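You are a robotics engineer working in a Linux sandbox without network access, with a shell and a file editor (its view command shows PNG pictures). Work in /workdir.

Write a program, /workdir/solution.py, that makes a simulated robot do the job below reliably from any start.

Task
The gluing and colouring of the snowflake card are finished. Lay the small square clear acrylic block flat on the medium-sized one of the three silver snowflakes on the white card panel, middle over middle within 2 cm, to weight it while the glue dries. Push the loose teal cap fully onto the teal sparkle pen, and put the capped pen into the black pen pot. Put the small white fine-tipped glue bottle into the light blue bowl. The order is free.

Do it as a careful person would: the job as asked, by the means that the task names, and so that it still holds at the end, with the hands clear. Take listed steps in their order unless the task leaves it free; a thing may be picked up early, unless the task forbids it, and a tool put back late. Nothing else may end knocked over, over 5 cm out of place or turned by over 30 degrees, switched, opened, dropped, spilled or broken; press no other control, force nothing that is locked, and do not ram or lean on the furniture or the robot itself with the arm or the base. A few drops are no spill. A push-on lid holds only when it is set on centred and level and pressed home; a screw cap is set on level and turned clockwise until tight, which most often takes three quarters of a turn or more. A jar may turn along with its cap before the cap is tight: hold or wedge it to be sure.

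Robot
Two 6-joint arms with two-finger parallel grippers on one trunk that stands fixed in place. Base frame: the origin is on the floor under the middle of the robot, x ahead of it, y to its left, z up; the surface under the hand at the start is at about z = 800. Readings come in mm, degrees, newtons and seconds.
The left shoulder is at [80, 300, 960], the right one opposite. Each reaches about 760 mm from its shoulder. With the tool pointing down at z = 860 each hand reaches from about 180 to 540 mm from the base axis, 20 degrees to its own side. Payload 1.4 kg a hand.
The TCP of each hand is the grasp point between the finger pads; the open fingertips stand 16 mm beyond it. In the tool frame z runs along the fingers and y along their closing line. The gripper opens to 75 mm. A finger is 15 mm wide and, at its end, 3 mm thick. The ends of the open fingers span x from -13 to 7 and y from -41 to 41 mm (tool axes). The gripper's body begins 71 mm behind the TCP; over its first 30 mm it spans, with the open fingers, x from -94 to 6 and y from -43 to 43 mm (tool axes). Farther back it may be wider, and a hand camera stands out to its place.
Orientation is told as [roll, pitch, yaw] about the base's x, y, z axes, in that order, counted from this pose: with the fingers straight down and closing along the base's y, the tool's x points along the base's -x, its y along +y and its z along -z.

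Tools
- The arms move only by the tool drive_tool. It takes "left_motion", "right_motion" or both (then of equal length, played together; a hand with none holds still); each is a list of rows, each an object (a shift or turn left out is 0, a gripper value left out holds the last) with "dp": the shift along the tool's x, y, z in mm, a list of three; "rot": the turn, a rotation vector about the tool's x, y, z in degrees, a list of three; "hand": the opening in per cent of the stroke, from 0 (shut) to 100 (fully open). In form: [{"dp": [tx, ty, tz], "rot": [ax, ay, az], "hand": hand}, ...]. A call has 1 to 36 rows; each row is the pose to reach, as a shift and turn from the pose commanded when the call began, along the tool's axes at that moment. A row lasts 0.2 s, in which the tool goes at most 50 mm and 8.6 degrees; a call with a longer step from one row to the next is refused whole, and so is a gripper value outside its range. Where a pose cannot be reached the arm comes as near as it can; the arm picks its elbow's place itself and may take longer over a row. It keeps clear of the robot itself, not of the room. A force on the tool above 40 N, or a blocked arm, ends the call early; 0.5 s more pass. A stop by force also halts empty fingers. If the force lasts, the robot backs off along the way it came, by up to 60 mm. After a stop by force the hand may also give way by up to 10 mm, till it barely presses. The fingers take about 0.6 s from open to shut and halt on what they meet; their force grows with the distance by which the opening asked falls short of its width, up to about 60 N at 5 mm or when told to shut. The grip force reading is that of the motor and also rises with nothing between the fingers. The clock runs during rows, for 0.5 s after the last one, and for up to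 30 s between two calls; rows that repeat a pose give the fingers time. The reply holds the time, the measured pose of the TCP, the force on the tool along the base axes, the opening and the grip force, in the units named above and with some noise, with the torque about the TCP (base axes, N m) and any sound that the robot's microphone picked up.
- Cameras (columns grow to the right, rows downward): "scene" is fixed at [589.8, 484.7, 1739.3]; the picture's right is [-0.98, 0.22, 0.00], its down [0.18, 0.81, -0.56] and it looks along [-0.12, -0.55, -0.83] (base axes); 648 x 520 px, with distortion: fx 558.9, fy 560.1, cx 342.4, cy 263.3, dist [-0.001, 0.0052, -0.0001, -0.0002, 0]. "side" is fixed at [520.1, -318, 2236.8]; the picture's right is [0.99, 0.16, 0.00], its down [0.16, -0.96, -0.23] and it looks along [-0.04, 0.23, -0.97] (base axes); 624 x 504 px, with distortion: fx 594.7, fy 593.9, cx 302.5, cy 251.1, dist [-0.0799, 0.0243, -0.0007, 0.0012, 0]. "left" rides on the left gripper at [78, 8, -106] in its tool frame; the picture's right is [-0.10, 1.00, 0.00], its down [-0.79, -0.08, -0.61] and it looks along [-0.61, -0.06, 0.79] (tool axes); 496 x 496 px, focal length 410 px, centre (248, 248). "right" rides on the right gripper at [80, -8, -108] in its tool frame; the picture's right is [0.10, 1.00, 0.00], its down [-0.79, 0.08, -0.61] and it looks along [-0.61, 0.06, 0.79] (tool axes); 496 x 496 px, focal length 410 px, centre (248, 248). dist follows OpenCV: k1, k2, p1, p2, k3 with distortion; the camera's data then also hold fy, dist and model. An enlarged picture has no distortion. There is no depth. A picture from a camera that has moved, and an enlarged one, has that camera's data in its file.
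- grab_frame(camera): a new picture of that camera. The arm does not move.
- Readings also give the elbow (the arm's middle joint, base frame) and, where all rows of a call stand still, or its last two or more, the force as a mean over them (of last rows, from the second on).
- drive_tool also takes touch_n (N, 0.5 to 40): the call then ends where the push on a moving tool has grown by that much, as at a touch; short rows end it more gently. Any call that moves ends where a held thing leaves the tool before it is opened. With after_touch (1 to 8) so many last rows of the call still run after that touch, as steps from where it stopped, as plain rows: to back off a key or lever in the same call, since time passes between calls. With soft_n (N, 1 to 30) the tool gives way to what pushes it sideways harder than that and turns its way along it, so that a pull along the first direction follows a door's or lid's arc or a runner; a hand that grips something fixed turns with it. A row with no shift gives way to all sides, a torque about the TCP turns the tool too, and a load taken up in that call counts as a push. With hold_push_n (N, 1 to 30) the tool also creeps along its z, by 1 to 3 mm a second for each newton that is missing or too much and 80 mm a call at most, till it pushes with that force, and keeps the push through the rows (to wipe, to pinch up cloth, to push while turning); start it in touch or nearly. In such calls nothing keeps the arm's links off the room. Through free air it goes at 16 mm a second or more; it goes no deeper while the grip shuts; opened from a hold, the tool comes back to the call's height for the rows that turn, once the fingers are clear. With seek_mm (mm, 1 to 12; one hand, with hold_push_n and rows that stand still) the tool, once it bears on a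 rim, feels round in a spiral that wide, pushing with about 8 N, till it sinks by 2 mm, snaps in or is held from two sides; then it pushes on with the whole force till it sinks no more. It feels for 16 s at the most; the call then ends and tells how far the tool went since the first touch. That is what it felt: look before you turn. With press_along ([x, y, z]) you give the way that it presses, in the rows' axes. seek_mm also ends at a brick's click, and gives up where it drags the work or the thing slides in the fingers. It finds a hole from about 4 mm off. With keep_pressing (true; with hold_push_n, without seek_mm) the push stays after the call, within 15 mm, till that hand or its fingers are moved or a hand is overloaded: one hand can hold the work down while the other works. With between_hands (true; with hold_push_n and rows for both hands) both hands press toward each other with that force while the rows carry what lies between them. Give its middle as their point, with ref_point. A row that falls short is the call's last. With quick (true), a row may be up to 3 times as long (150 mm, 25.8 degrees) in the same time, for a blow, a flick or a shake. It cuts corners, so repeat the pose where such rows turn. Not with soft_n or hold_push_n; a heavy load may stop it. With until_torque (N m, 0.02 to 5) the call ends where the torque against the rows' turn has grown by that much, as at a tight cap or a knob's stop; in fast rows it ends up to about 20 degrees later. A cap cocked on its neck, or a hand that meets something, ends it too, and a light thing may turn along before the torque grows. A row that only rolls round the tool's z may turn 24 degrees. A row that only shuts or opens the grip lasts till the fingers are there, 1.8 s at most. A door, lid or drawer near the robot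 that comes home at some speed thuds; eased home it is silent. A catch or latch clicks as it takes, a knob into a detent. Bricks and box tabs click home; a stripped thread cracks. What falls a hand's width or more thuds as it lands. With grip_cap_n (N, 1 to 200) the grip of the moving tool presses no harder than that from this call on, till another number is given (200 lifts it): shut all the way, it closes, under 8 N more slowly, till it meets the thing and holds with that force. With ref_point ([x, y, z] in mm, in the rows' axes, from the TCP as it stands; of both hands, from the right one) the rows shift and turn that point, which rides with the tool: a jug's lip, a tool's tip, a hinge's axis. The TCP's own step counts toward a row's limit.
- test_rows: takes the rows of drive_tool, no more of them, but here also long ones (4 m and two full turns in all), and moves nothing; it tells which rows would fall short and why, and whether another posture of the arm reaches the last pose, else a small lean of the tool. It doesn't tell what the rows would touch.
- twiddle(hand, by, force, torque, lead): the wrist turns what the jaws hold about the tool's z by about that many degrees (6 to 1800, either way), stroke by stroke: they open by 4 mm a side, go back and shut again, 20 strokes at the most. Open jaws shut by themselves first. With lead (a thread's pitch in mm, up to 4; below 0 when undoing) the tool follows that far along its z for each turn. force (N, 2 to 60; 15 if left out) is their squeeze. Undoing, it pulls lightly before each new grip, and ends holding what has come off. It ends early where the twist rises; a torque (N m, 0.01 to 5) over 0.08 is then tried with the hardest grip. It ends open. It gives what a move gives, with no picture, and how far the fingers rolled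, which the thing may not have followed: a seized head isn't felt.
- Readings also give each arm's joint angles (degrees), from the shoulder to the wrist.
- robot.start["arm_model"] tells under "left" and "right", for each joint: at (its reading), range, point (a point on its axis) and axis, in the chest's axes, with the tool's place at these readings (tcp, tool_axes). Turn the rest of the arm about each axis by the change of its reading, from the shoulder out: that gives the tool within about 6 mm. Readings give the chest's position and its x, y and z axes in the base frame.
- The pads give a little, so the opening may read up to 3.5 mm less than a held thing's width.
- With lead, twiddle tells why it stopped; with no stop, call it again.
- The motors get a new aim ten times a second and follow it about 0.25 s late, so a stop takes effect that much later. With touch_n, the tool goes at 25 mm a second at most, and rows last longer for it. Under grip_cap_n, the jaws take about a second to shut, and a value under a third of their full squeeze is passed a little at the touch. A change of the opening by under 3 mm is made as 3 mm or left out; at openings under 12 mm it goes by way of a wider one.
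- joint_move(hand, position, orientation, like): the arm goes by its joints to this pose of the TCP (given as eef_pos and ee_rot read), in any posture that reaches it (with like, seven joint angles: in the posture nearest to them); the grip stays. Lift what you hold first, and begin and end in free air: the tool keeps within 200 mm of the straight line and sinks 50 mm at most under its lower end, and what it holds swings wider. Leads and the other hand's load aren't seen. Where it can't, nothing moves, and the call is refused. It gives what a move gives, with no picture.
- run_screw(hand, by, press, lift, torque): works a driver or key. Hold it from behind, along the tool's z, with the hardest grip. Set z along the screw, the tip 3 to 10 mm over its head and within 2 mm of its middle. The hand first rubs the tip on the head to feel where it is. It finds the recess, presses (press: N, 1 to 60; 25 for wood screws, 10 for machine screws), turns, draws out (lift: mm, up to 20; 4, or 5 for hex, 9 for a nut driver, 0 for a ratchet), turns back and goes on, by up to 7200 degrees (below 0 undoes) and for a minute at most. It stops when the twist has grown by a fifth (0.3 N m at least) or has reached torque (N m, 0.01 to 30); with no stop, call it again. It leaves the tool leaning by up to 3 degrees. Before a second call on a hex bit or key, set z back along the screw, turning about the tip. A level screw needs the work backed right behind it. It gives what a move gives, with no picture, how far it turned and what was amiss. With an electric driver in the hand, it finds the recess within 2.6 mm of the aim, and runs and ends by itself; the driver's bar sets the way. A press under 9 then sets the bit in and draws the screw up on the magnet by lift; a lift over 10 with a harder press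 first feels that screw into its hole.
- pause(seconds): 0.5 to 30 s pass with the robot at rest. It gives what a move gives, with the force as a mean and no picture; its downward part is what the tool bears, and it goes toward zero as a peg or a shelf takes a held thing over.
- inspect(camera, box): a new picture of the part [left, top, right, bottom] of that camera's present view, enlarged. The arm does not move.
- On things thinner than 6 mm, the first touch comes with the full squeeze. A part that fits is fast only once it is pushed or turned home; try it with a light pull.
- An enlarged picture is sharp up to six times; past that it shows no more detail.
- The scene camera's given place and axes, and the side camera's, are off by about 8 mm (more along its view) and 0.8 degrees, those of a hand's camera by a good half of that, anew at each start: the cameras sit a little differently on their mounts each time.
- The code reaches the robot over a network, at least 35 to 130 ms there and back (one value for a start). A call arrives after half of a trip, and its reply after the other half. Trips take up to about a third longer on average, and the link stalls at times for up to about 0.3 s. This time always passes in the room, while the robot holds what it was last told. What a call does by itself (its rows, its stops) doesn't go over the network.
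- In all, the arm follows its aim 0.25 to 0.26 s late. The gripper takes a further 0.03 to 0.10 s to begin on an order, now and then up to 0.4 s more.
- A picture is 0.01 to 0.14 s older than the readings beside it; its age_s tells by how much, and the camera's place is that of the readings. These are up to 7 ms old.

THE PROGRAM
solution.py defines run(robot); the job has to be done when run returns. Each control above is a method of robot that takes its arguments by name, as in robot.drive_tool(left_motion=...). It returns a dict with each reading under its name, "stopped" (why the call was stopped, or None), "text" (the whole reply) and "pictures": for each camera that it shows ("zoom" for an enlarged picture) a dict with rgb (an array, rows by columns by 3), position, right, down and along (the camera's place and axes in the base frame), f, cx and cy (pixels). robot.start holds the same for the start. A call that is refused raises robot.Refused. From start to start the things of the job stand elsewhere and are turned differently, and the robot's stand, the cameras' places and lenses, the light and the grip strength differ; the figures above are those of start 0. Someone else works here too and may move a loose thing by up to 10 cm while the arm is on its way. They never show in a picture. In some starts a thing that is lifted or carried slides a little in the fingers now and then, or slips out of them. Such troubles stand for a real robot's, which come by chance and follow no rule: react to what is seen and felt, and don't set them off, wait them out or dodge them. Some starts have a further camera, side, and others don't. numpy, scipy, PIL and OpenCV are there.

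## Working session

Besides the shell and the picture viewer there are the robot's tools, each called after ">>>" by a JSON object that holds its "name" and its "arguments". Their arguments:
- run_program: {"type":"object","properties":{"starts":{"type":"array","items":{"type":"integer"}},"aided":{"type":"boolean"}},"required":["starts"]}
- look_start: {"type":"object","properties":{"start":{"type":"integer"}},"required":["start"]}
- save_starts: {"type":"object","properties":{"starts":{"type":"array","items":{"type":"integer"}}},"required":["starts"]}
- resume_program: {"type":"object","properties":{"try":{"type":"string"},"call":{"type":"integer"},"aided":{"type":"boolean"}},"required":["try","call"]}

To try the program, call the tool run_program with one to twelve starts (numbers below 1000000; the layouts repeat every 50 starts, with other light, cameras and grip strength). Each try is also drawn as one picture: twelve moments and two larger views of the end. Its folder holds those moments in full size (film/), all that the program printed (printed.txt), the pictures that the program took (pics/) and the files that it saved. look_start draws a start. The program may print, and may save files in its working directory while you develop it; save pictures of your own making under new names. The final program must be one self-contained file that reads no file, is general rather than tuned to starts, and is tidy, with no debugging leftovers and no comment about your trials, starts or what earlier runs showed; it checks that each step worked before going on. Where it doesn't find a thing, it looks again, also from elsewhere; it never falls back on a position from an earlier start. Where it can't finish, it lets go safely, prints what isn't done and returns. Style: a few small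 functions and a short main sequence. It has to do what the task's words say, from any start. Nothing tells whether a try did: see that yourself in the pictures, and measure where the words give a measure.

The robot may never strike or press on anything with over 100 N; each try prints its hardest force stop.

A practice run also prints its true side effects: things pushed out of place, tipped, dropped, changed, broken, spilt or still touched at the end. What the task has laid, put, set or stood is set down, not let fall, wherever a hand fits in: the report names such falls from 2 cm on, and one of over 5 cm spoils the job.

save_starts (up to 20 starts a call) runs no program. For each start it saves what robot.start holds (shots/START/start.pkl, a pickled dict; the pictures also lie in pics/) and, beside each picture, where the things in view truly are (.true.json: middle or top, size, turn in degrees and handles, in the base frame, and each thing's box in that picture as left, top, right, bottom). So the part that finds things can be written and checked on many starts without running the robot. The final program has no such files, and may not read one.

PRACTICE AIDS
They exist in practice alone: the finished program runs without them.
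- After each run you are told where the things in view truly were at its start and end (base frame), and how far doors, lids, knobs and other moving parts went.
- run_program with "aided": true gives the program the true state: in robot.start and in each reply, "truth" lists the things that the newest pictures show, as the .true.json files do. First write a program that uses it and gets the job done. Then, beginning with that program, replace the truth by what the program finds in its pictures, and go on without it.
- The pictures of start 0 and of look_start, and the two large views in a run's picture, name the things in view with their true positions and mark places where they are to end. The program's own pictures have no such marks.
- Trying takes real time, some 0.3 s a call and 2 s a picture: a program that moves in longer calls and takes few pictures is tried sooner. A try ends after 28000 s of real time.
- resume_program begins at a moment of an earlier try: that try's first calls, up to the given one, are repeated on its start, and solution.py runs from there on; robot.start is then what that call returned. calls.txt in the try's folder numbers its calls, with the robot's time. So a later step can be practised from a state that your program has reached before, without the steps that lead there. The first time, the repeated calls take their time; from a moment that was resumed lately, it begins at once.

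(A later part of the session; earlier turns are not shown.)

```bash
cd /workdir && cat src/30_arm.py src/40_calib.py src/50_bench.py
```

```text
# ---------------------------------------------------------------- the arms

FULL_OPENING = 75.0
FINGERTIPS = np.array([[6.0, -39.0, 16.0], [6.0, 39.0, 16.0]])
PADS = np.array([-3.0, 0.0, 10.0])  # where the fingers pinch a thin thing
TRUNK = np.array([[0, y, 135, 905] for y in range(-400, 401, 50)], float)
TABLE_TOP = np.array([[500, 0, 2000, TABLE + 5]])
EMPTY_WAITS = [(290, 340, 1090, 0)]  # x, y, z and heading of the left hand
LOADED_WAITS = [(440, 220, 1130, 0), (430, 40, 1100, -35), (440, 480, 1130, 25)]


@lru_cache
def hand_points(opening):
    """Points all over the hand and its camera, in tool axes."""
    points = []
    for z in range(16, -57, -12):
        for x in np.linspace(7, max(-94, -5 - 1.05 * (16 - z) - 1.3 * max(0, -27 - z)), 8):
            points += [(x, s * (opening / 2 + t), z) for s in (-1, 1) for t in (0, 3 + 0.3 * (16 - z))]
    points += product(np.linspace(-94, 6, 8), np.linspace(-45, 45, 7), (-71, -86, -101))
    points += [(-44, 0, z) + 33 * level(a) for z in range(-120, -201, -20) for a in range(0, 360, 30)]
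    points += [(x, y, -120) for x in range(-10, 80, 10) for y in (-10, 10)]
    points += [(89 + x, y, z - 120) for x, z in ((17, 2), (-17, -2), (2, -17), (-2, 17)) for y in (-22, 0, 22)]
    return np.array(points, float)


def gap_to(balls, posts):
    """The least gap between balls (x, y, z, radius) and upright cylinders (x, y, radius, top)."""
    beside = cdist(balls[:, :2], posts[:, :2]) - posts[:, 2]
    return (np.maximum(beside, balls[:, 2:3] - posts[:, 3]) - balls[:, 3:]).min()


def gap_between(balls, others):
    return (cdist(balls[:, :3], others[:, :3]) - balls[:, 3:] - others[:, 3]).min()


def as_row(step):
    return {"dp": list(step[:3]), "rot": list(step[3:])}


def eased(count):
    t = np.arange(1, count + 1) / count
    return t * t * (3 - 2 * t)


class Arm:
    """One arm, worked in true poses: its readings are corrected by what calibration found."""

    def __init__(self, robot, name, readings):
        self.robot, self.name, self.side, self.readings = robot, name, SIDES[name], readings
        self.mount = compose(inverse(self.read_pose()), camera_pose(robot.start["pictures"][name]))
        self.home = self.read_pose()
        self.errors = np.zeros(24)  # joint offsets, sag, the offsets of tool and camera, and a shift
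        self.grey = np.full(3, 170.0)
        self.held = None  # what it holds, with its pose in tool axes
        self.partner = None

    def read_pose(self):
        axes = Rotation.from_euler("xyz", self.readings[self.name + "_ee_rot"], degrees=True).as_matrix()
        return np.array(self.readings[self.name + "_eef_pos"], float), axes @ TOOL_DOWN

    def to_true(self, read):
        """Each joint is off by its own offset, by sag, and by its share, to first order, of a fixed shift."""
        q, behind, ahead = (solve_joints(self.side, shifted(read, t * self.errors[21:]))[0] for t in (0, -0.01, 0.01))
        levers = np.array([[1, 0.6, 0.25], [0, 1, 0.4], [0, 0, 1]]) @ np.sin(link_angles(q))
        bend = np.sin(np.radians(min(q[2] - FOREARM_BEND, 90))) ** 2
        share = 50 * (ahead - behind) * bend / (bend + 0.009)
        bent = q + self.errors[:6] + np.r_[0, self.errors[6:9] * levers, 0, 0] + share
        tool = compose(read, compose(inverse(forward(self.side, q)), forward(self.side, bent)))
        return nudge(tool, self.errors[9:15])

    def aim(self, true):
        """The pose that is read at a true one, and the room to the arm's limits, less if it is not quite met."""
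        q, room = solve_joints(self.side, true)
        read, tries = shifted(forward(self.side, q - self.errors[:6]), -self.errors[21:]), []
        while len(tries) < 7 and (len(tries) < 2 or tries[-1][0] > 0.1):
            rest = compose(inverse(self.to_true(read)), true)
            tries.append((np.linalg.norm(rest[0]), compose(read, rest)))
            read = tries[-1][1]
        miss, read = min(tries, key=lambda attempt: attempt[0])
        return read, min(room, solve_joints(self.side, read)[1] - 5 * miss)

    def to_read(self, true):
        return self.aim(true)[0]

    def pose(self):
        return self.to_true(self.read_pose())

    def opening(self):
        return self.readings[self.name + "_grip_width"]

    def room(self, pose):
        return self.aim(pose)[1]

    def corrected(self, picture):
        tool = self.to_true(compose(camera_pose(picture), inverse(self.mount)))
        return compose(tool, nudge(self.mount, self.errors[15:21]))

    def holding(self):
        """The pose of what it holds."""
        return compose(self.pose(), self.held.pose)

    def carrying(self, pose):
        """The hand's pose that puts what it holds at this pose."""
        return compose(pose, inverse(self.held.pose))

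    def check_hold(self):
        if self.held and self.opening() < self.held.shape.width() - 5:
            name, self.held = self.held.shape.name, None
            raise Trouble(f"the {self.name} hand has lost the {name}")

    def balls(self, pose, opening=None):
        """Balls that cover the forearm, the hand and what it holds."""
        points = hand_points(round(self.opening() if opening is None else opening))
        if self.held:
            body = self.held.shape.points()
            spine = np.linspace(body.min(axis=0) * X, body.max(axis=0) * X, 12)
            points = np.vstack([points, placed(self.held.pose, np.vstack([body[::3], spine]))])
        elbow, wrist, joint = arm_points(self.side, solve_joints(self.side, pose)[0])
        outward = np.cross(joint - wrist, np.cross(Z, joint - [60, 300 * self.side, 0]))
        links = np.vstack([np.linspace(elbow, wrist, 8), joint, joint - 65 * unit(outward)])
        return np.vstack([np.c_[placed(pose, points), np.zeros(len(points))], np.c_[links, np.full(len(links), 42)]])

    def clearance(self, pose, posts, opening=None):
        return gap_to(self.balls(pose, opening), np.vstack([TRUNK, posts]))

    def drive(self, steps, **options):
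        """Run rows, given as steps from the present aim. A stop of the call is Trouble."""
        self.call([as_row(step) for step in steps], **options)
        if self.readings["stopped"]:
            raise Trouble(f"{self.name} hand: {self.readings['stopped']}")
        self.check_hold()

    def call(self, rows, **options):
        self.readings.update(self.robot.drive_tool(**{self.name + "_motion": rows}, **options))

    def grip(self, opening, force=200):
        self.call([{"hand": min(100.0, 100 * opening / FULL_OPENING)}], grip_cap_n=force)

    def step(self, goal, speed=60):
        """One straight move from where the hand is read to be, which also takes out its lag."""
        step = difference(self.read_pose(), self.to_read(goal))
        rows = max(np.linalg.norm(step[:3]) / (0.2 * speed), np.linalg.norm(step[3:]) / 4)
        self.drive([step * t for t in eased(min(int(rows) + 1, 36))])

    def shift(self, vector, speed=25):
        """Move the aim without turning it, which leaves the wrist's friction undisturbed."""
        rows = int(np.linalg.norm(vector) / (0.2 * speed)) + 2
        self.drive([np.r_[vector @ self.pose()[1] * t, 0, 0, 0] for t in eased(rows)])

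    def settle(self, goal, within=1.2, tries=5):
        for _ in range(tries):
            miss = difference(self.pose(), goal)
            if np.linalg.norm(miss[:3]) < within and np.linalg.norm(miss[3:]) < 0.5 * within:
                break
            self.step(goal)

    def slide(self, goal, stops=(0.3, 0.7, 1.0), speed=60):
        """Go along a straight line, coming back onto it at each stop."""
        start = self.pose()
        for t in stops:
            self.step(nudge(start, difference(start, goal) * t), speed)

    def joint_path(self, poses):
        joints = [solve_joints(self.side, self.to_read(pose))[0] for pose in poses]
        return np.vstack([np.linspace(a, b, int(abs(b - a).max() / 2.5) + 2) for a, b in zip(joints, joints[1:])])

    def route(self, goal, posts):
        """A joint path to the goal that keeps off the posts, the table and the other arm, rising only as needed."""
        if self.room(goal) < 0:
            raise Trouble(f"the {self.name} hand does not reach so far")
        start, routes = self.pose(), []
        other = self.partner.balls(self.partner.pose())
        groups = [TRUNK, TABLE_TOP, *posts[:, None]]

        def gaps(pose):
            balls = self.balls(pose)
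            return np.array([gap_between(balls, other), *(gap_to(balls, group) for group in groups)])

        wanted = np.minimum(25, np.minimum(gaps(start), gaps(goal)) - 3)
        for first, last in sorted(product((0, 50, 110, 180, 260), repeat=2), key=sum):
            path = self.joint_path([start, self.raised(start, first), self.raised(goal, last), goal])
            least = np.min([gaps(self.to_true(forward(self.side, q))) for q in path], axis=0)
            if (least >= wanted).all():
                return path
            routes.append((least[least < wanted].min(), path))
        gap, path = max(routes, key=lambda route: route[0])
        if gap < 5:
            raise Trouble(f"the {self.name} hand finds no free way")
        return path

    def raised(self, pose, height):
        """The pose so much higher, its fingers swung forward as far as the arm needs for that."""
        hinge = level(bearing(pose[0] - [60, 300 * self.side, 0]) - 90)
        options = [(pose[0] + Z * height, turn(hinge * swing) @ pose[1]) for swing in range(0, 50, 10)]
        return next((option for option in options if height and self.room(option) > 3), pose)

    def travel(self, goal, posts):
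        """Follow a free route, slowly where the arm is stretched, and let the hand come to rest."""
        path = self.route(goal, posts)
        poses = [forward(self.side, q) for q in path]
        legs = np.array([difference(a, b) for a, b in zip(poses, poses[1:])])
        stretch = 1 / np.sin(np.radians(np.clip(path[:, 2] - FOREARM_BEND, 18, 90)))
        spans = np.linalg.norm(legs[:, :3], axis=1) / 30, np.linalg.norm(legs[:, 3:], axis=1) / 5, 15 * abs(np.diff(stretch))
        clock = np.cumsum(np.r_[0, np.max(spans, axis=0) + 1e-3])
        places = np.interp(eased(int(clock[-1]) + 2) * clock[-1], clock, np.arange(len(clock)))
        rows = [nudge(poses[int(t)], legs[min(int(t), len(legs) - 1)] * (t % 1)) for t in places] + 6 * poses[-1:]
        base = self.read_pose()
        for first in range(0, len(rows), 36):
            self.drive([difference(base, row) for row in rows[first:first + 36]])
            base = rows[first:first + 36][-1]
        self.settle(goal, within=4, tries=2)

    def park(self, posts, *sights):
        """Wait out of the way and clear of these lines of sight; with a load, well over the table."""
        options = [(np.array([x, y * self.side, z]), attitude(heading * self.side, 48))
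                   for x, y, z, heading in (LOADED_WAITS if self.held else EMPTY_WAITS)]
        avoided = np.vstack([self.partner.balls(self.partner.pose()), *sights])
        pose = max(options, key=lambda pose: min(gap_between(self.balls(pose), avoided), 20))
        if np.linalg.norm(self.pose()[0] - pose[0]) > 15:
            self.travel(pose, posts)

    def view(self, picture):
        return View(picture, self.corrected(picture), self.grey)


class FixedCamera:
    """A camera in the room, with the correction to its given pose."""

    def __init__(self, robot, name):
        self.robot, self.name = robot, name
        self.error, self.grey = np.zeros(6), np.full(3, 170.0)

    def view(self, picture):
        return View(picture, nudge(camera_pose(picture), self.error), self.grey)

    def sight(self, thing):
        """Balls that fill its line of sight to a thing."""
        eye = self.robot.start["pictures"][self.name]["position"]
        return np.linspace([*thing.pose[0], thing.shape.width() / 2 + 20], [*eye, 0], 60)


def look(camera, points=None):
    """A new view from an arm's or a fixed camera, enlarged to show the points if any are given."""
    robot, name = camera.robot, camera.name
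    if points is None:
        return camera.view(robot.grab_frame(camera=name)["pictures"][name])
    whole = camera.view(robot.start["pictures"][name])
    if isinstance(camera, Arm):
        whole.pose = compose(camera.pose(), nudge(camera.mount, camera.errors[15:21]))
    size = np.array(whole.picture["rgb"].shape[1::-1])
    pixels = whole.project(np.reshape(points, (-1, 3))).clip(0, size)
    half = size * np.clip((np.ptp(pixels, axis=0) / size).max(), 1 / 6, 1) / 2
    middle = np.clip((pixels.min(axis=0) + pixels.max(axis=0)) / 2, half, size - half)
    box = [int(round(v)) for v in (*(middle - half), *(middle + half))]
    return camera.view(robot.inspect(camera=name, box=box)["pictures"]["zoom"])


# ---------------------------------------------------------------- calibration

ERROR_SPREAD = np.r_[0.3, 0.4, 0.5, 4, 3, 4, [0.3] * 3, [1.2] * 3, 0.3, 0.3, 0.8, 4, 4, 7, [0.3] * 3, [30] * 3]
VIEW_SPREAD = np.r_[np.full(3, 1.0), np.full(3, 0.15)]


def viewpoints(arm, target, posts):
    """Free poses, each as unlike the earlier ones as can be, whose camera looks down on the target."""
    ahead, options = bearing(target - [60, 300 * arm.side, 0]), []
    for swing, pitch, roll, aside, distance in product(range(-60, 61, 20), (45, 55, 65, 75, 85), range(-90, 91, 30),
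                                                       (-0.3, 0, 0.3), (220, 280, 340, 400)):
        axes = attitude(ahead + swing, pitch, roll)
        sight = axes @ arm.mount[1] @ unit(np.array([aside, -0.36, 1]))
        pose = target - distance * sight - axes @ arm.mount[0], axes
        if sight[2] < -0.45 and pose[0][2] > TABLE + 85:
            q, room = solve_joints(arm.side, pose)
            if room > 6:
                options.append((pose, q))
    joints = np.array([q for _, q in options]) * [2, 1, 1, 1, 1.5, 0.7]
    novelty = 1000 - np.linalg.norm(joints - joints.mean(axis=0), axis=1)
    while novelty.max() > 0:
        best = np.argmax(novelty)
        if arm.clearance(options[best][0], posts) > 40:
            yield options[best][0]
            novelty = np.minimum(novelty, np.linalg.norm(joints - joints[best], axis=1))
        novelty[best] = 0


def survey_mat(arm, flake, posts):
    """Pictures of the mat from varied postures, each with the camera's pose over the mat."""
    pictures, sightings = [], []
    for pose in islice(viewpoints(arm, flake, posts), 14):
        arm.travel(pose, posts)
        view = look(arm)
        pictures.append(view.picture)
        over_mat = pose_over_mat(view, flake)
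        if over_mat is not None:
            sightings.append((view.picture, over_mat))
            arm.grey = mat_colour(view, flake)
        if len(sightings) == 6:
            break
    arm.park(posts)
    if len(sightings) < 3:
        raise Trouble(f"the {arm.name} camera does not make out the mat")
    return sightings, fingertip_pixels(pictures)


def calibrate(arms, surveys, flake):
    """Fit each arm's errors so that its camera poses agree with the mat. Gives the mat's pose."""

    def misfit(x):
        mat, parts = (at_height(x, CARD), turn(Z * x[2])), [x[2:3] / 1.0]
        for arm, (sightings, tips), errors in zip(arms, surveys, x[3:].reshape(len(arms), -1)):
            arm.errors = errors
            own_view = View(sightings[0][0], nudge(arm.mount, errors[15:21]), arm.grey)
            parts += [errors / ERROR_SPREAD, (arm.to_true(arm.home)[0] - arm.home[0]) / 2]
            parts += [(own_view.project(FINGERTIPS) - tips).ravel()]
            parts += [difference(arm.corrected(picture), compose(mat, over_mat)) / VIEW_SPREAD
                      for picture, over_mat in sightings]
        return np.concatenate(parts)

    x = least_squares(misfit, np.r_[flake[:2], np.zeros(1 + len(arms) * len(ERROR_SPREAD))]).x
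    x = least_squares(misfit, x, loss="soft_l1", f_scale=2).x
    misfit(x)
    return at_height(x, CARD), turn(Z * x[2])


def calibrate_fixed(camera, mat):
    view = look(camera, patch(mat[0], 200, 200))
    over_mat = pose_over_mat(view, mat[0])
    if over_mat is not None:
        camera.error = difference(camera_pose(view.picture), compose(mat, over_mat))
    camera.grey = mat_colour(view, mat[0])


# ---------------------------------------------------------------- finding things

class Bench:
    """The robot at its table, and where it has last seen each thing."""

    def __init__(self, robot):
        readings = dict(robot.start)
        self.left, self.right = self.arms = [Arm(robot, name, readings) for name in SIDES]
        self.left.partner, self.right.partner = self.right, self.left
        self.cameras = [FixedCamera(robot, name) for name in ("scene", "side") if name in robot.start["pictures"]]
        self.seen, self.tiles = {}, {}
        self.doubted = []  # sightings on which a grasp has failed
        self.flake = self.mat = None
        self.bare_pot = None  # the teal seen over the pot before the pen went in
        self.pen = PEN  # CAPPED_PEN once the cap has snapped on

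    def posts(self, *without):
        return np.vstack([np.zeros((0, 4)), *(s.posts() for name, s in self.seen.items() if name not in without)])

    def park(self, showing=None):
        sights = [self.cameras[0].sight(showing)] if showing else []
        for arm in self.arms:
            arm.park(self.posts(), *sights)

    def lookouts(self):
        """Cameras with the table in view: first those in the room, then that of each free hand, held high."""
        yield from self.cameras
        for arm in self.arms:
            for (reach, pitch), swing in product(((330, 82), (440, 62)), (20, -15, -45)):
                pose = [60, 300 * arm.side, 1045] + reach * level(swing * arm.side), attitude(swing * arm.side, pitch)
                if not arm.held and arm.room(pose) > 3 and arm.clearance(pose, self.posts()) > 20:
                    arm.partner.park(self.posts())
                    arm.travel(pose, self.posts())
                    yield arm

    def grounded(self, guess):
        """The guess, raised if the mat lies under it."""
        lift = (CARD - TABLE) * (abs(guess.pose[0] - self.mat)[:2] < MAT_HALF).all()
        return replace(guess, pose=shifted(guess.pose, lift * Z))

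    def hidden(self, camera, view, guess):
        """Whether another thing is known to be at that place or in front of it, or an arm is in the way."""
        sight = np.vstack([at_height(guess.pose[0], TABLE), np.linspace(guess.pose[0], view.pose[0], 100)])
        sight = np.c_[sight, np.zeros(len(sight))]
        return (gap_to(sight, np.vstack([TRUNK, self.posts(guess.shape.name)])) < 2
                or any(gap_between(sight, arm.balls(arm.pose())) < 12 for arm in self.arms if arm is not camera))

    def guesses(self, camera, shapes):
        """The likeliest places for a thing on the part of the table that the arms reach, tile by tile."""
        rough, whole = [], isinstance(camera, Arm) and look(camera)
        for tile in product(self.mat[0] + [-305, -85], self.mat[1] + [-390, -130, 130, 390]):
            key = camera, tile, self.left.readings["time"]
            view = self.tiles[key] = whole or self.tiles.get(key) or look(camera, patch(at_height(tile, TABLE), 190, 190))
            rough += [(self.grounded(guess), view) for shape in shapes
                      for guess in match(view, shape, on_table(shape, tile), (115, 130), 2.0, shape.turns, count=2)]
        rough = [(guess, view) for guess, view in rough if not self.hidden(camera, view, guess)]
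        rough.sort(key=lambda pair: -pair[0].score)
        return sorted((refine(view, guess) for guess, view in rough[:5]), key=lambda guess: -guess.score)

    def belief(self, sighting):
        """Its score, less far out and for each grasp that failed there. A standing cap also looks like a lying one."""
        doubts = sum(old.shape is sighting.shape and np.linalg.norm(old.pose[0] - sighting.pose[0]) < 15
                     for old in self.doubted)
        nearness = 1 - np.linalg.norm(sighting.pose[0] - self.mat + 250 * X) / 2000
        return sighting.score * nearness * 0.65**doubts * (1.25 if sighting.shape is STANDING_CAP else 1)

    def search(self, shapes):
        """The likeliest place that an enlarged picture bears out, from the first camera that shows any."""
        for camera in self.lookouts():
            guesses = self.guesses(camera, shapes)
            checked = [inspect(camera, guess) for guess in guesses[:3]
                       if guess.score > max(0.5 * guess.shape.enough, 0.6 * guesses[0].score)]
            if any(checked):
                return max(filter(None, checked), key=self.belief)
        raise Trouble(f"the {shapes[0].name} is not to be seen")

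    def find(self, shape):
        """Look for a thing, first where it was, and note its place."""
        self.park(self.seen.get(shape.name))
        last = self.seen.pop(shape.name, None)
        found = last and last not in self.doubted and inspect(self.cameras[0], last)
        if not found or found.score < 0.7 * last.score:
            found = self.search((STANDING_CAP, CAP) if shape.name == CAP.name else (shape,))
        self.seen[shape.name] = found
        return found

    def check_in_place(self, thing):
        """It is Trouble if the cameras that have a free view of a thing no longer see it there."""
        free = [camera for camera in self.cameras
                if all(gap_between(camera.sight(thing), arm.balls(arm.pose())) > -10 for arm in self.arms)]
        if free and not any(now and np.linalg.norm(now.pose[0] - thing.pose[0]) < 12
                            for now in (inspect(camera, thing) for camera in free)):
            raise Trouble(f"the {thing.shape.name} is no longer where it was seen")


def inspect(camera, guess):
    """The thing as an enlarged picture of the guessed place shows it, or None."""
    view = look(camera, placed(guess.pose, guess.shape.points()) + 25 * slab(1, 0)[:, None])
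    found = refine(view, match(view, guess.shape, guess.pose, 16, 2.0, guess.shape.turns)[0])
    return found if found.score > found.shape.enough else None


def get_ready(bench):
    """Clear the view, find the card, calibrate arms and cameras on the mat and see where the things are."""
    for arm in bench.arms:
        arm.step(shifted(arm.pose(), Z * (TABLE + 190 - arm.pose()[0][2])), speed=120)
    bench.park()
    for camera in bench.lookouts():
        flake, score = find_flake(look(camera), [620, 0], (330, 400))
        if score > 0.055:
            bench.flake, bench.mat = flake, flake + MAT_MIDDLE
            break
    else:
        raise Trouble("the snowflake card is not to be seen")
    for camera in bench.cameras:
        calibrate_fixed(camera, (flake, np.eye(3)))
    roughly = bench.find(POT).posts() + [0, 0, 20, 0]
    mat = calibrate(bench.arms, [survey_mat(arm, flake, roughly) for arm in bench.arms], flake)
    bench.flake, bench.mat = mat[0], mat[0] + MAT_MIDDLE
    for camera in bench.cameras:
        calibrate_fixed(camera, mat)
    for shape in (POT, BOWL, PEN, BOTTLE, BLOCK, CAP):
        with suppress(Trouble):
            bench.find(shape)
```

```bash
cd /workdir && cat src/60_handling.py 
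```

```text
# ---------------------------------------------------------------- picking up and setting down

@dataclass
class Grasp:
    """A way to take a thing, told in the thing's own frame."""
    arm: Arm
    heading: float
    pitch: float
    along: float  # from the thing's origin to the fingertips, along the hand's heading
    merit: float = 0.0
    height: float = 1.5  # of the hand's lowest point over what the thing lies on

    def pose(self, sighting):
        heading = bearing(sighting.pose[1][:, 0]) + self.heading
        axes, ground = attitude(heading, self.pitch), sighting.pose[0][2] - sighting.shape.height
        point = sighting.pose[0] + self.along * level(heading) - 10 * axes[:, 2]
        return at_height(point, ground + self.height - (hand_points(0) @ axes[2]).min()), axes

    def hover(self, sighting):
        """The pose from which the hand's camera looks down on it as steeply as it can with all of it in view."""
        pose = nudge(self.pose(sighting), np.r_[-85 * Z, 0, 0, 0])
        points = placed(inverse(pose), placed(sighting.pose, sighting.shape.points())) - self.arm.mount[0]
        return nudge(pose, np.r_[X * (points[:, 0] + 0.22 * points[:, 2]).max(), 0, 0, 0])


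def gape_for(shape):
    return min(shape.width() + 24, FULL_OPENING)


def best_grasp(bench, sighting, grasps):
    """Of the grasps within reach, the one with the most merit and room, or None, after its rating."""
    posts, gape, rated = bench.posts(sighting.shape.name), gape_for(sighting.shape), []
    for grasp in grasps:
        arm, pose, hover = grasp.arm, grasp.pose(sighting), grasp.hover(sighting)
        room = min(arm.room(p) for p in (pose, hover, shifted(pose, 40 * Z)))
        if room > 3:
            gap = min(arm.clearance(pose, posts, gape), arm.clearance(shifted(pose, 40 * Z), posts, gape),
                      arm.clearance(hover, posts, FULL_OPENING))
            if gap > -8:
                rated.append((grasp.merit + min(room, 12) + min(gap, 30) + 3 * min(gap, 8), grasp))
    return max(rated, key=lambda option: option[0], default=(-999, None))


def confirm(arm, before):
    """Look at a thing again from close by. It is Trouble if it is not where it was seen."""
    view, shape = look(arm), before.shape
    now = refine(view, match(view, shape, before.pose, 24, 1.5, range(-15, 16, 5) if len(shape.turns) > 1 else [0])[0])
    if now.score < 0.07 or np.linalg.norm(now.pose[0] - before.pose[0]) > 14:
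        raise Trouble(f"the {shape.name} is no longer where it was seen")
    return now


def take_hold(arm, thing, force):
    """Shut the fingers on a thing and note how it lies between them: centred, and square to them."""
    arm.grip(0, force)
    if not -5 < arm.opening() - thing.shape.width() < 4:
        raise Trouble(f"the {arm.name} hand misses the {thing.shape.name}")
    place, axes = compose(inverse(arm.pose()), thing.pose)
    side = axes[:, 0] if abs(axes[1, 0]) < 0.7 else axes[:, 1]
    arm.held = Sighting(thing.shape, (place * [1, 0, 1], turn_onto(side, side * [1, 0, 1]) @ axes))


def lift(bench, sighting, grasp):
    """Look at a thing again from close by, grip it and lift it. Gives the arm."""
    arm = grasp.arm
    if arm.held:
        empty_hands(bench)
    arm.partner.park(bench.posts())
    arm.grip(FULL_OPENING)
    arm.travel(grasp.hover(sighting), bench.posts())
    bench.doubted.append(sighting)
    sighting = confirm(arm, sighting)
    pose = grasp.pose(sighting)
    arm.grip(gape_for(sighting.shape))
    arm.slide(shifted(pose, 35 * Z), (0.5, 1))
    arm.slide(pose, (0.4, 0.8, 1), speed=40)
    arm.settle(pose, within=1.5, tries=2)
    take_hold(arm, sighting, sighting.shape.squeeze)
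    del bench.seen[sighting.shape.name], bench.doubted[-1]
    arm.slide(shifted(pose, 40 * Z), (0.4, 1), speed=50)
    return arm


def pick_up(bench, sighting, grasps):
    """Lift a thing in the best of these ways. If it lies too far or badly for all, it is first moved to the middle."""
    grasp = best_grasp(bench, sighting, grasps)[1]
    if grasp:
        return lift(bench, sighting, grasp)
    shape, others = sighting.shape, []
    period, length = min(shape.turns.stop, 180), np.ptp(shape.points()[:, 0])
    for arm, heading, pitch, part in product(bench.arms, range(0, 360, 10), (37, 42, 50, 60, 75, 90), (-0.35, -0.2, 0, 0.25)):
        skew = min(heading % period, -heading % period)
        if skew <= 30:
            merit = pitch / 10 - skew / 2 - 40 * abs(part) - 40 * bool(arm.held)
            others.append(Grasp(arm, heading, pitch, part * length, merit))
    grasp = best_grasp(bench, sighting, others)[1]
    if not grasp:
        raise Trouble(f"no hand can get at the {shape.name}")
    set_down(bench, lift(bench, sighting, grasp), grasps)
    raise Trouble(f"the {shape.name} had to be moved first")


def let_go(arm, back, extra=12):
    """Open just enough and draw the fingers away by that shift."""
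    arm.grip(arm.opening() + extra)
    arm.held = None
    arm.slide(shifted(arm.pose(), back), (0.3, 1))


def resting(arm):
    """The hand's pitch at which what it holds comes down squarely on the table, and the TCP's height then."""
    points = np.vstack([hand_points(0), placed(arm.held.pose, arm.held.shape.points())])

    def awkwardness(pitch):
        up = attitude(0, pitch)[2]
        slope = arm.held.pose[1][:, 0] @ up
        return arm.held.pose[0] @ up - (points @ up).min() + 40 * abs(slope) * np.sqrt(1.001 - slope**2)

    pitch = min(range(36, 111), key=awkwardness)
    return pitch, TABLE + 1 - (points @ attitude(0, pitch)[2]).min()


def set_down(bench, arm, grasps=()):
    """Lay what a hand holds on the bare table before the mat, where there is room and one of these grasps will work."""
    (pitch, height), held = resting(arm), arm.held

    def merit(pose):
        room = min(arm.room(pose), arm.room(shifted(pose, 40 * Z)), 10)
        gap = min(arm.clearance(pose, bench.posts(), FULL_OPENING), 40)
        place, axes = compose(pose, held.pose)
        lying = Sighting(held.shape, on_table(held.shape, place, bearing(axes[:, 0])))
        regrasp = best_grasp(bench, lying, grasps if room > 3 and gap > 5 else ())[0]
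        return regrasp + 5 * room + gap - (abs(place[1]) + place[0]) / 8

    pose = max(((at_height((bench.mat[0] - MAT_HALF[0] - x, y), height), attitude(heading, pitch))
                for x, y, heading in product((90, 130, 170), range(-120, 121, 40), range(-90, 91, 20))), key=merit)
    arm.partner.park(bench.posts())
    arm.travel(shifted(pose, 40 * Z), bench.posts())
    arm.slide(pose, (0.5, 0.85, 1), speed=30)
    let_go(arm, 50 * Z)
    bench.seen[held.shape.name] = Sighting(held.shape, on_table(held.shape, compose(pose, held.pose)[0]), 1.0)
    bench.find(held.shape)


def empty_hands(bench):
    """Lay down what the hands hold. A pen that is held by its end is first passed to the other hand."""
    for arm in bench.arms:
        if arm.held and resting(arm)[1] > TABLE + 60:
            with suppress(Trouble):
                pass_pen(bench, arm, ACROSS_FINGERS[arm.partner.name])
                arm = arm.partner
        if arm.held:
            set_down(bench, arm)


def holder(bench, shape):
    return next((arm for arm in bench.arms if arm.held and arm.held.shape is shape), None)


# ---------------------------------------------------------------- the glue

def pick_up_glue(bench):
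    grasps = [Grasp(bench.right, heading, pitch, 0, -abs(pitch - 65) / 4 - heading / 30, 3)
              for heading, pitch in product((0, 180), range(45, 91, 5))]
    return pick_up(bench, bench.find(BOTTLE), grasps)


def glue_is_in(bowl, camera):
    guess = at_height(bowl.pose[0], TABLE + 25), np.eye(3)
    view = look(camera, None if isinstance(camera, Arm) else patch(guess[0], 80, 80))
    return match(view, BOTTLE, guess, 20, 1.5, BOTTLE.turns)[0].score > 0.09


def put_glue_in_bowl(bench):
    bowl = bench.find(BOWL)
    if not holder(bench, BOTTLE) and BOTTLE.name not in bench.seen and any(glue_is_in(bowl, c) for c in bench.cameras):
        return
    arm = holder(bench, BOTTLE) or pick_up_glue(bench)
    options = [arm.carrying((at_height(bowl.pose[0], TABLE + 29) - 2 * level(heading), turn(Z * heading) @ turn(Y * -16)))
               for heading in range(0, 360, 10)]
    posts = bench.posts(BOWL.name)
    pose = max(options, key=lambda p: min(arm.room(p), arm.room(shifted(p, 55 * Z)), arm.clearance(p, posts), 40))
    arm.travel(shifted(pose, 55 * Z), bench.posts())
    pose = shifted(pose, confirm(arm, bowl).pose[0] - bowl.pose[0])
    arm.slide(pose, (0.5, 0.85, 1), speed=40)
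    let_go(arm, 60 * Z)
    if not glue_is_in(confirm(arm, bowl), arm):
        raise Trouble("the glue bottle is not seen in the bowl")


# ---------------------------------------------------------------- the block

def block_on_flake(bench, arm, held):
    """The hand's pose that sets the block, so held, down on the snowflake, after what that pose is worth.

    At the end of the arm's reach the hand comes in flatter and the block is laid a little short.
    """
    ahead, options = bearing(bench.flake - [60, 300 * arm.side, 0]), []
    pitch, corners = np.degrees(np.arcsin(-held[1][2, 2])), placed(held, BLOCK.points())
    for short, tilt in product(range(0, 16, 3), range(0, 15, 2)):
        up = attitude(0, pitch - tilt)[2]
        lowest = (np.vstack([hand_points(48), corners]) @ up).min()
        drop = (corners @ up).min() - lowest
        for swing in (0, -15, 15, -30, 30):
            axes = attitude(ahead + swing, pitch - tilt)
            pose = at_height(bench.flake - short * level(ahead) - axes @ held[0], CARD + 2.5 - lowest), axes
            if drop > 17 or (room := arm.room(pose)) < 2:
                break
            gap = min(arm.clearance(pose, bench.posts(BLOCK.name), FULL_OPENING), 25)
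            options.append((gap + min(room, 10) / 2 - short**2 / 8 - tilt - 2 * drop - abs(swing) / 10, pose))
            if gap == 25:
                break
    return max(options, key=lambda option: option[0], default=(-999, None))


def pick_up_block(bench):
    block, grasps = bench.find(BLOCK), []
    for arm, pitch, along in product(bench.arms, (42, 46, 52, 60), (-20, -14, -7, 0)):
        held = compose(inverse(Grasp(arm, 0, pitch, along).pose(block)), block.pose)
        merit = block_on_flake(bench, arm, held)[0] + along / 3 + pitch / 5
        grasps += [Grasp(arm, heading, pitch, along, merit) for heading in range(0, 360, 90) if merit > -500]
    if not grasps:
        raise Trouble("the snowflake is out of reach")
    return pick_up(bench, block, grasps)


def follow_flake(bench):
    """Note it if the card has been moved."""
    flake, score = find_flake(look(bench.cameras[0], patch(bench.flake, 150, 150)), bench.flake, 135)
    if score > 0.07 and np.linalg.norm(flake - bench.flake) > 6:
        bench.flake = flake


def check_block(bench, laid):
    follow_flake(bench)
    for camera in bench.lookouts():
        view = look(camera, patch(laid[0], 80, 80))
        block = refine(view, match(view, BLOCK, laid, 30, 1.5, range(-20, 21, 5))[0])
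        if block.score > BLOCK.enough:
            bench.seen[BLOCK.name] = block
            if np.linalg.norm(block.pose[0] - bench.flake) < 17:
                return
            break
    raise Trouble("the block is not seen in the middle of the snowflake")


def lay_block_on_flake(bench):
    follow_flake(bench)
    arm = holder(bench, BLOCK) or pick_up_block(bench)
    follow_flake(bench)
    pose = block_on_flake(bench, arm, arm.held.pose)[1]
    if pose is None:
        raise Trouble("the snowflake is out of reach")
    back = 35 * Z - 20 * level(bearing(pose[1][:, 2]))
    arm.travel(shifted(pose, back), bench.posts())
    arm.slide(shifted(pose, 8 * Z), (0.6, 1), speed=40)
    arm.slide(pose, (0.6, 1), speed=30)
    laid = at_height(arm.holding()[0], CARD + BLOCK.height), turn(Z * bearing(arm.holding()[1][:, 0]))
    let_go(arm, back, extra=16)
    bench.park()
    check_block(bench, laid)
```

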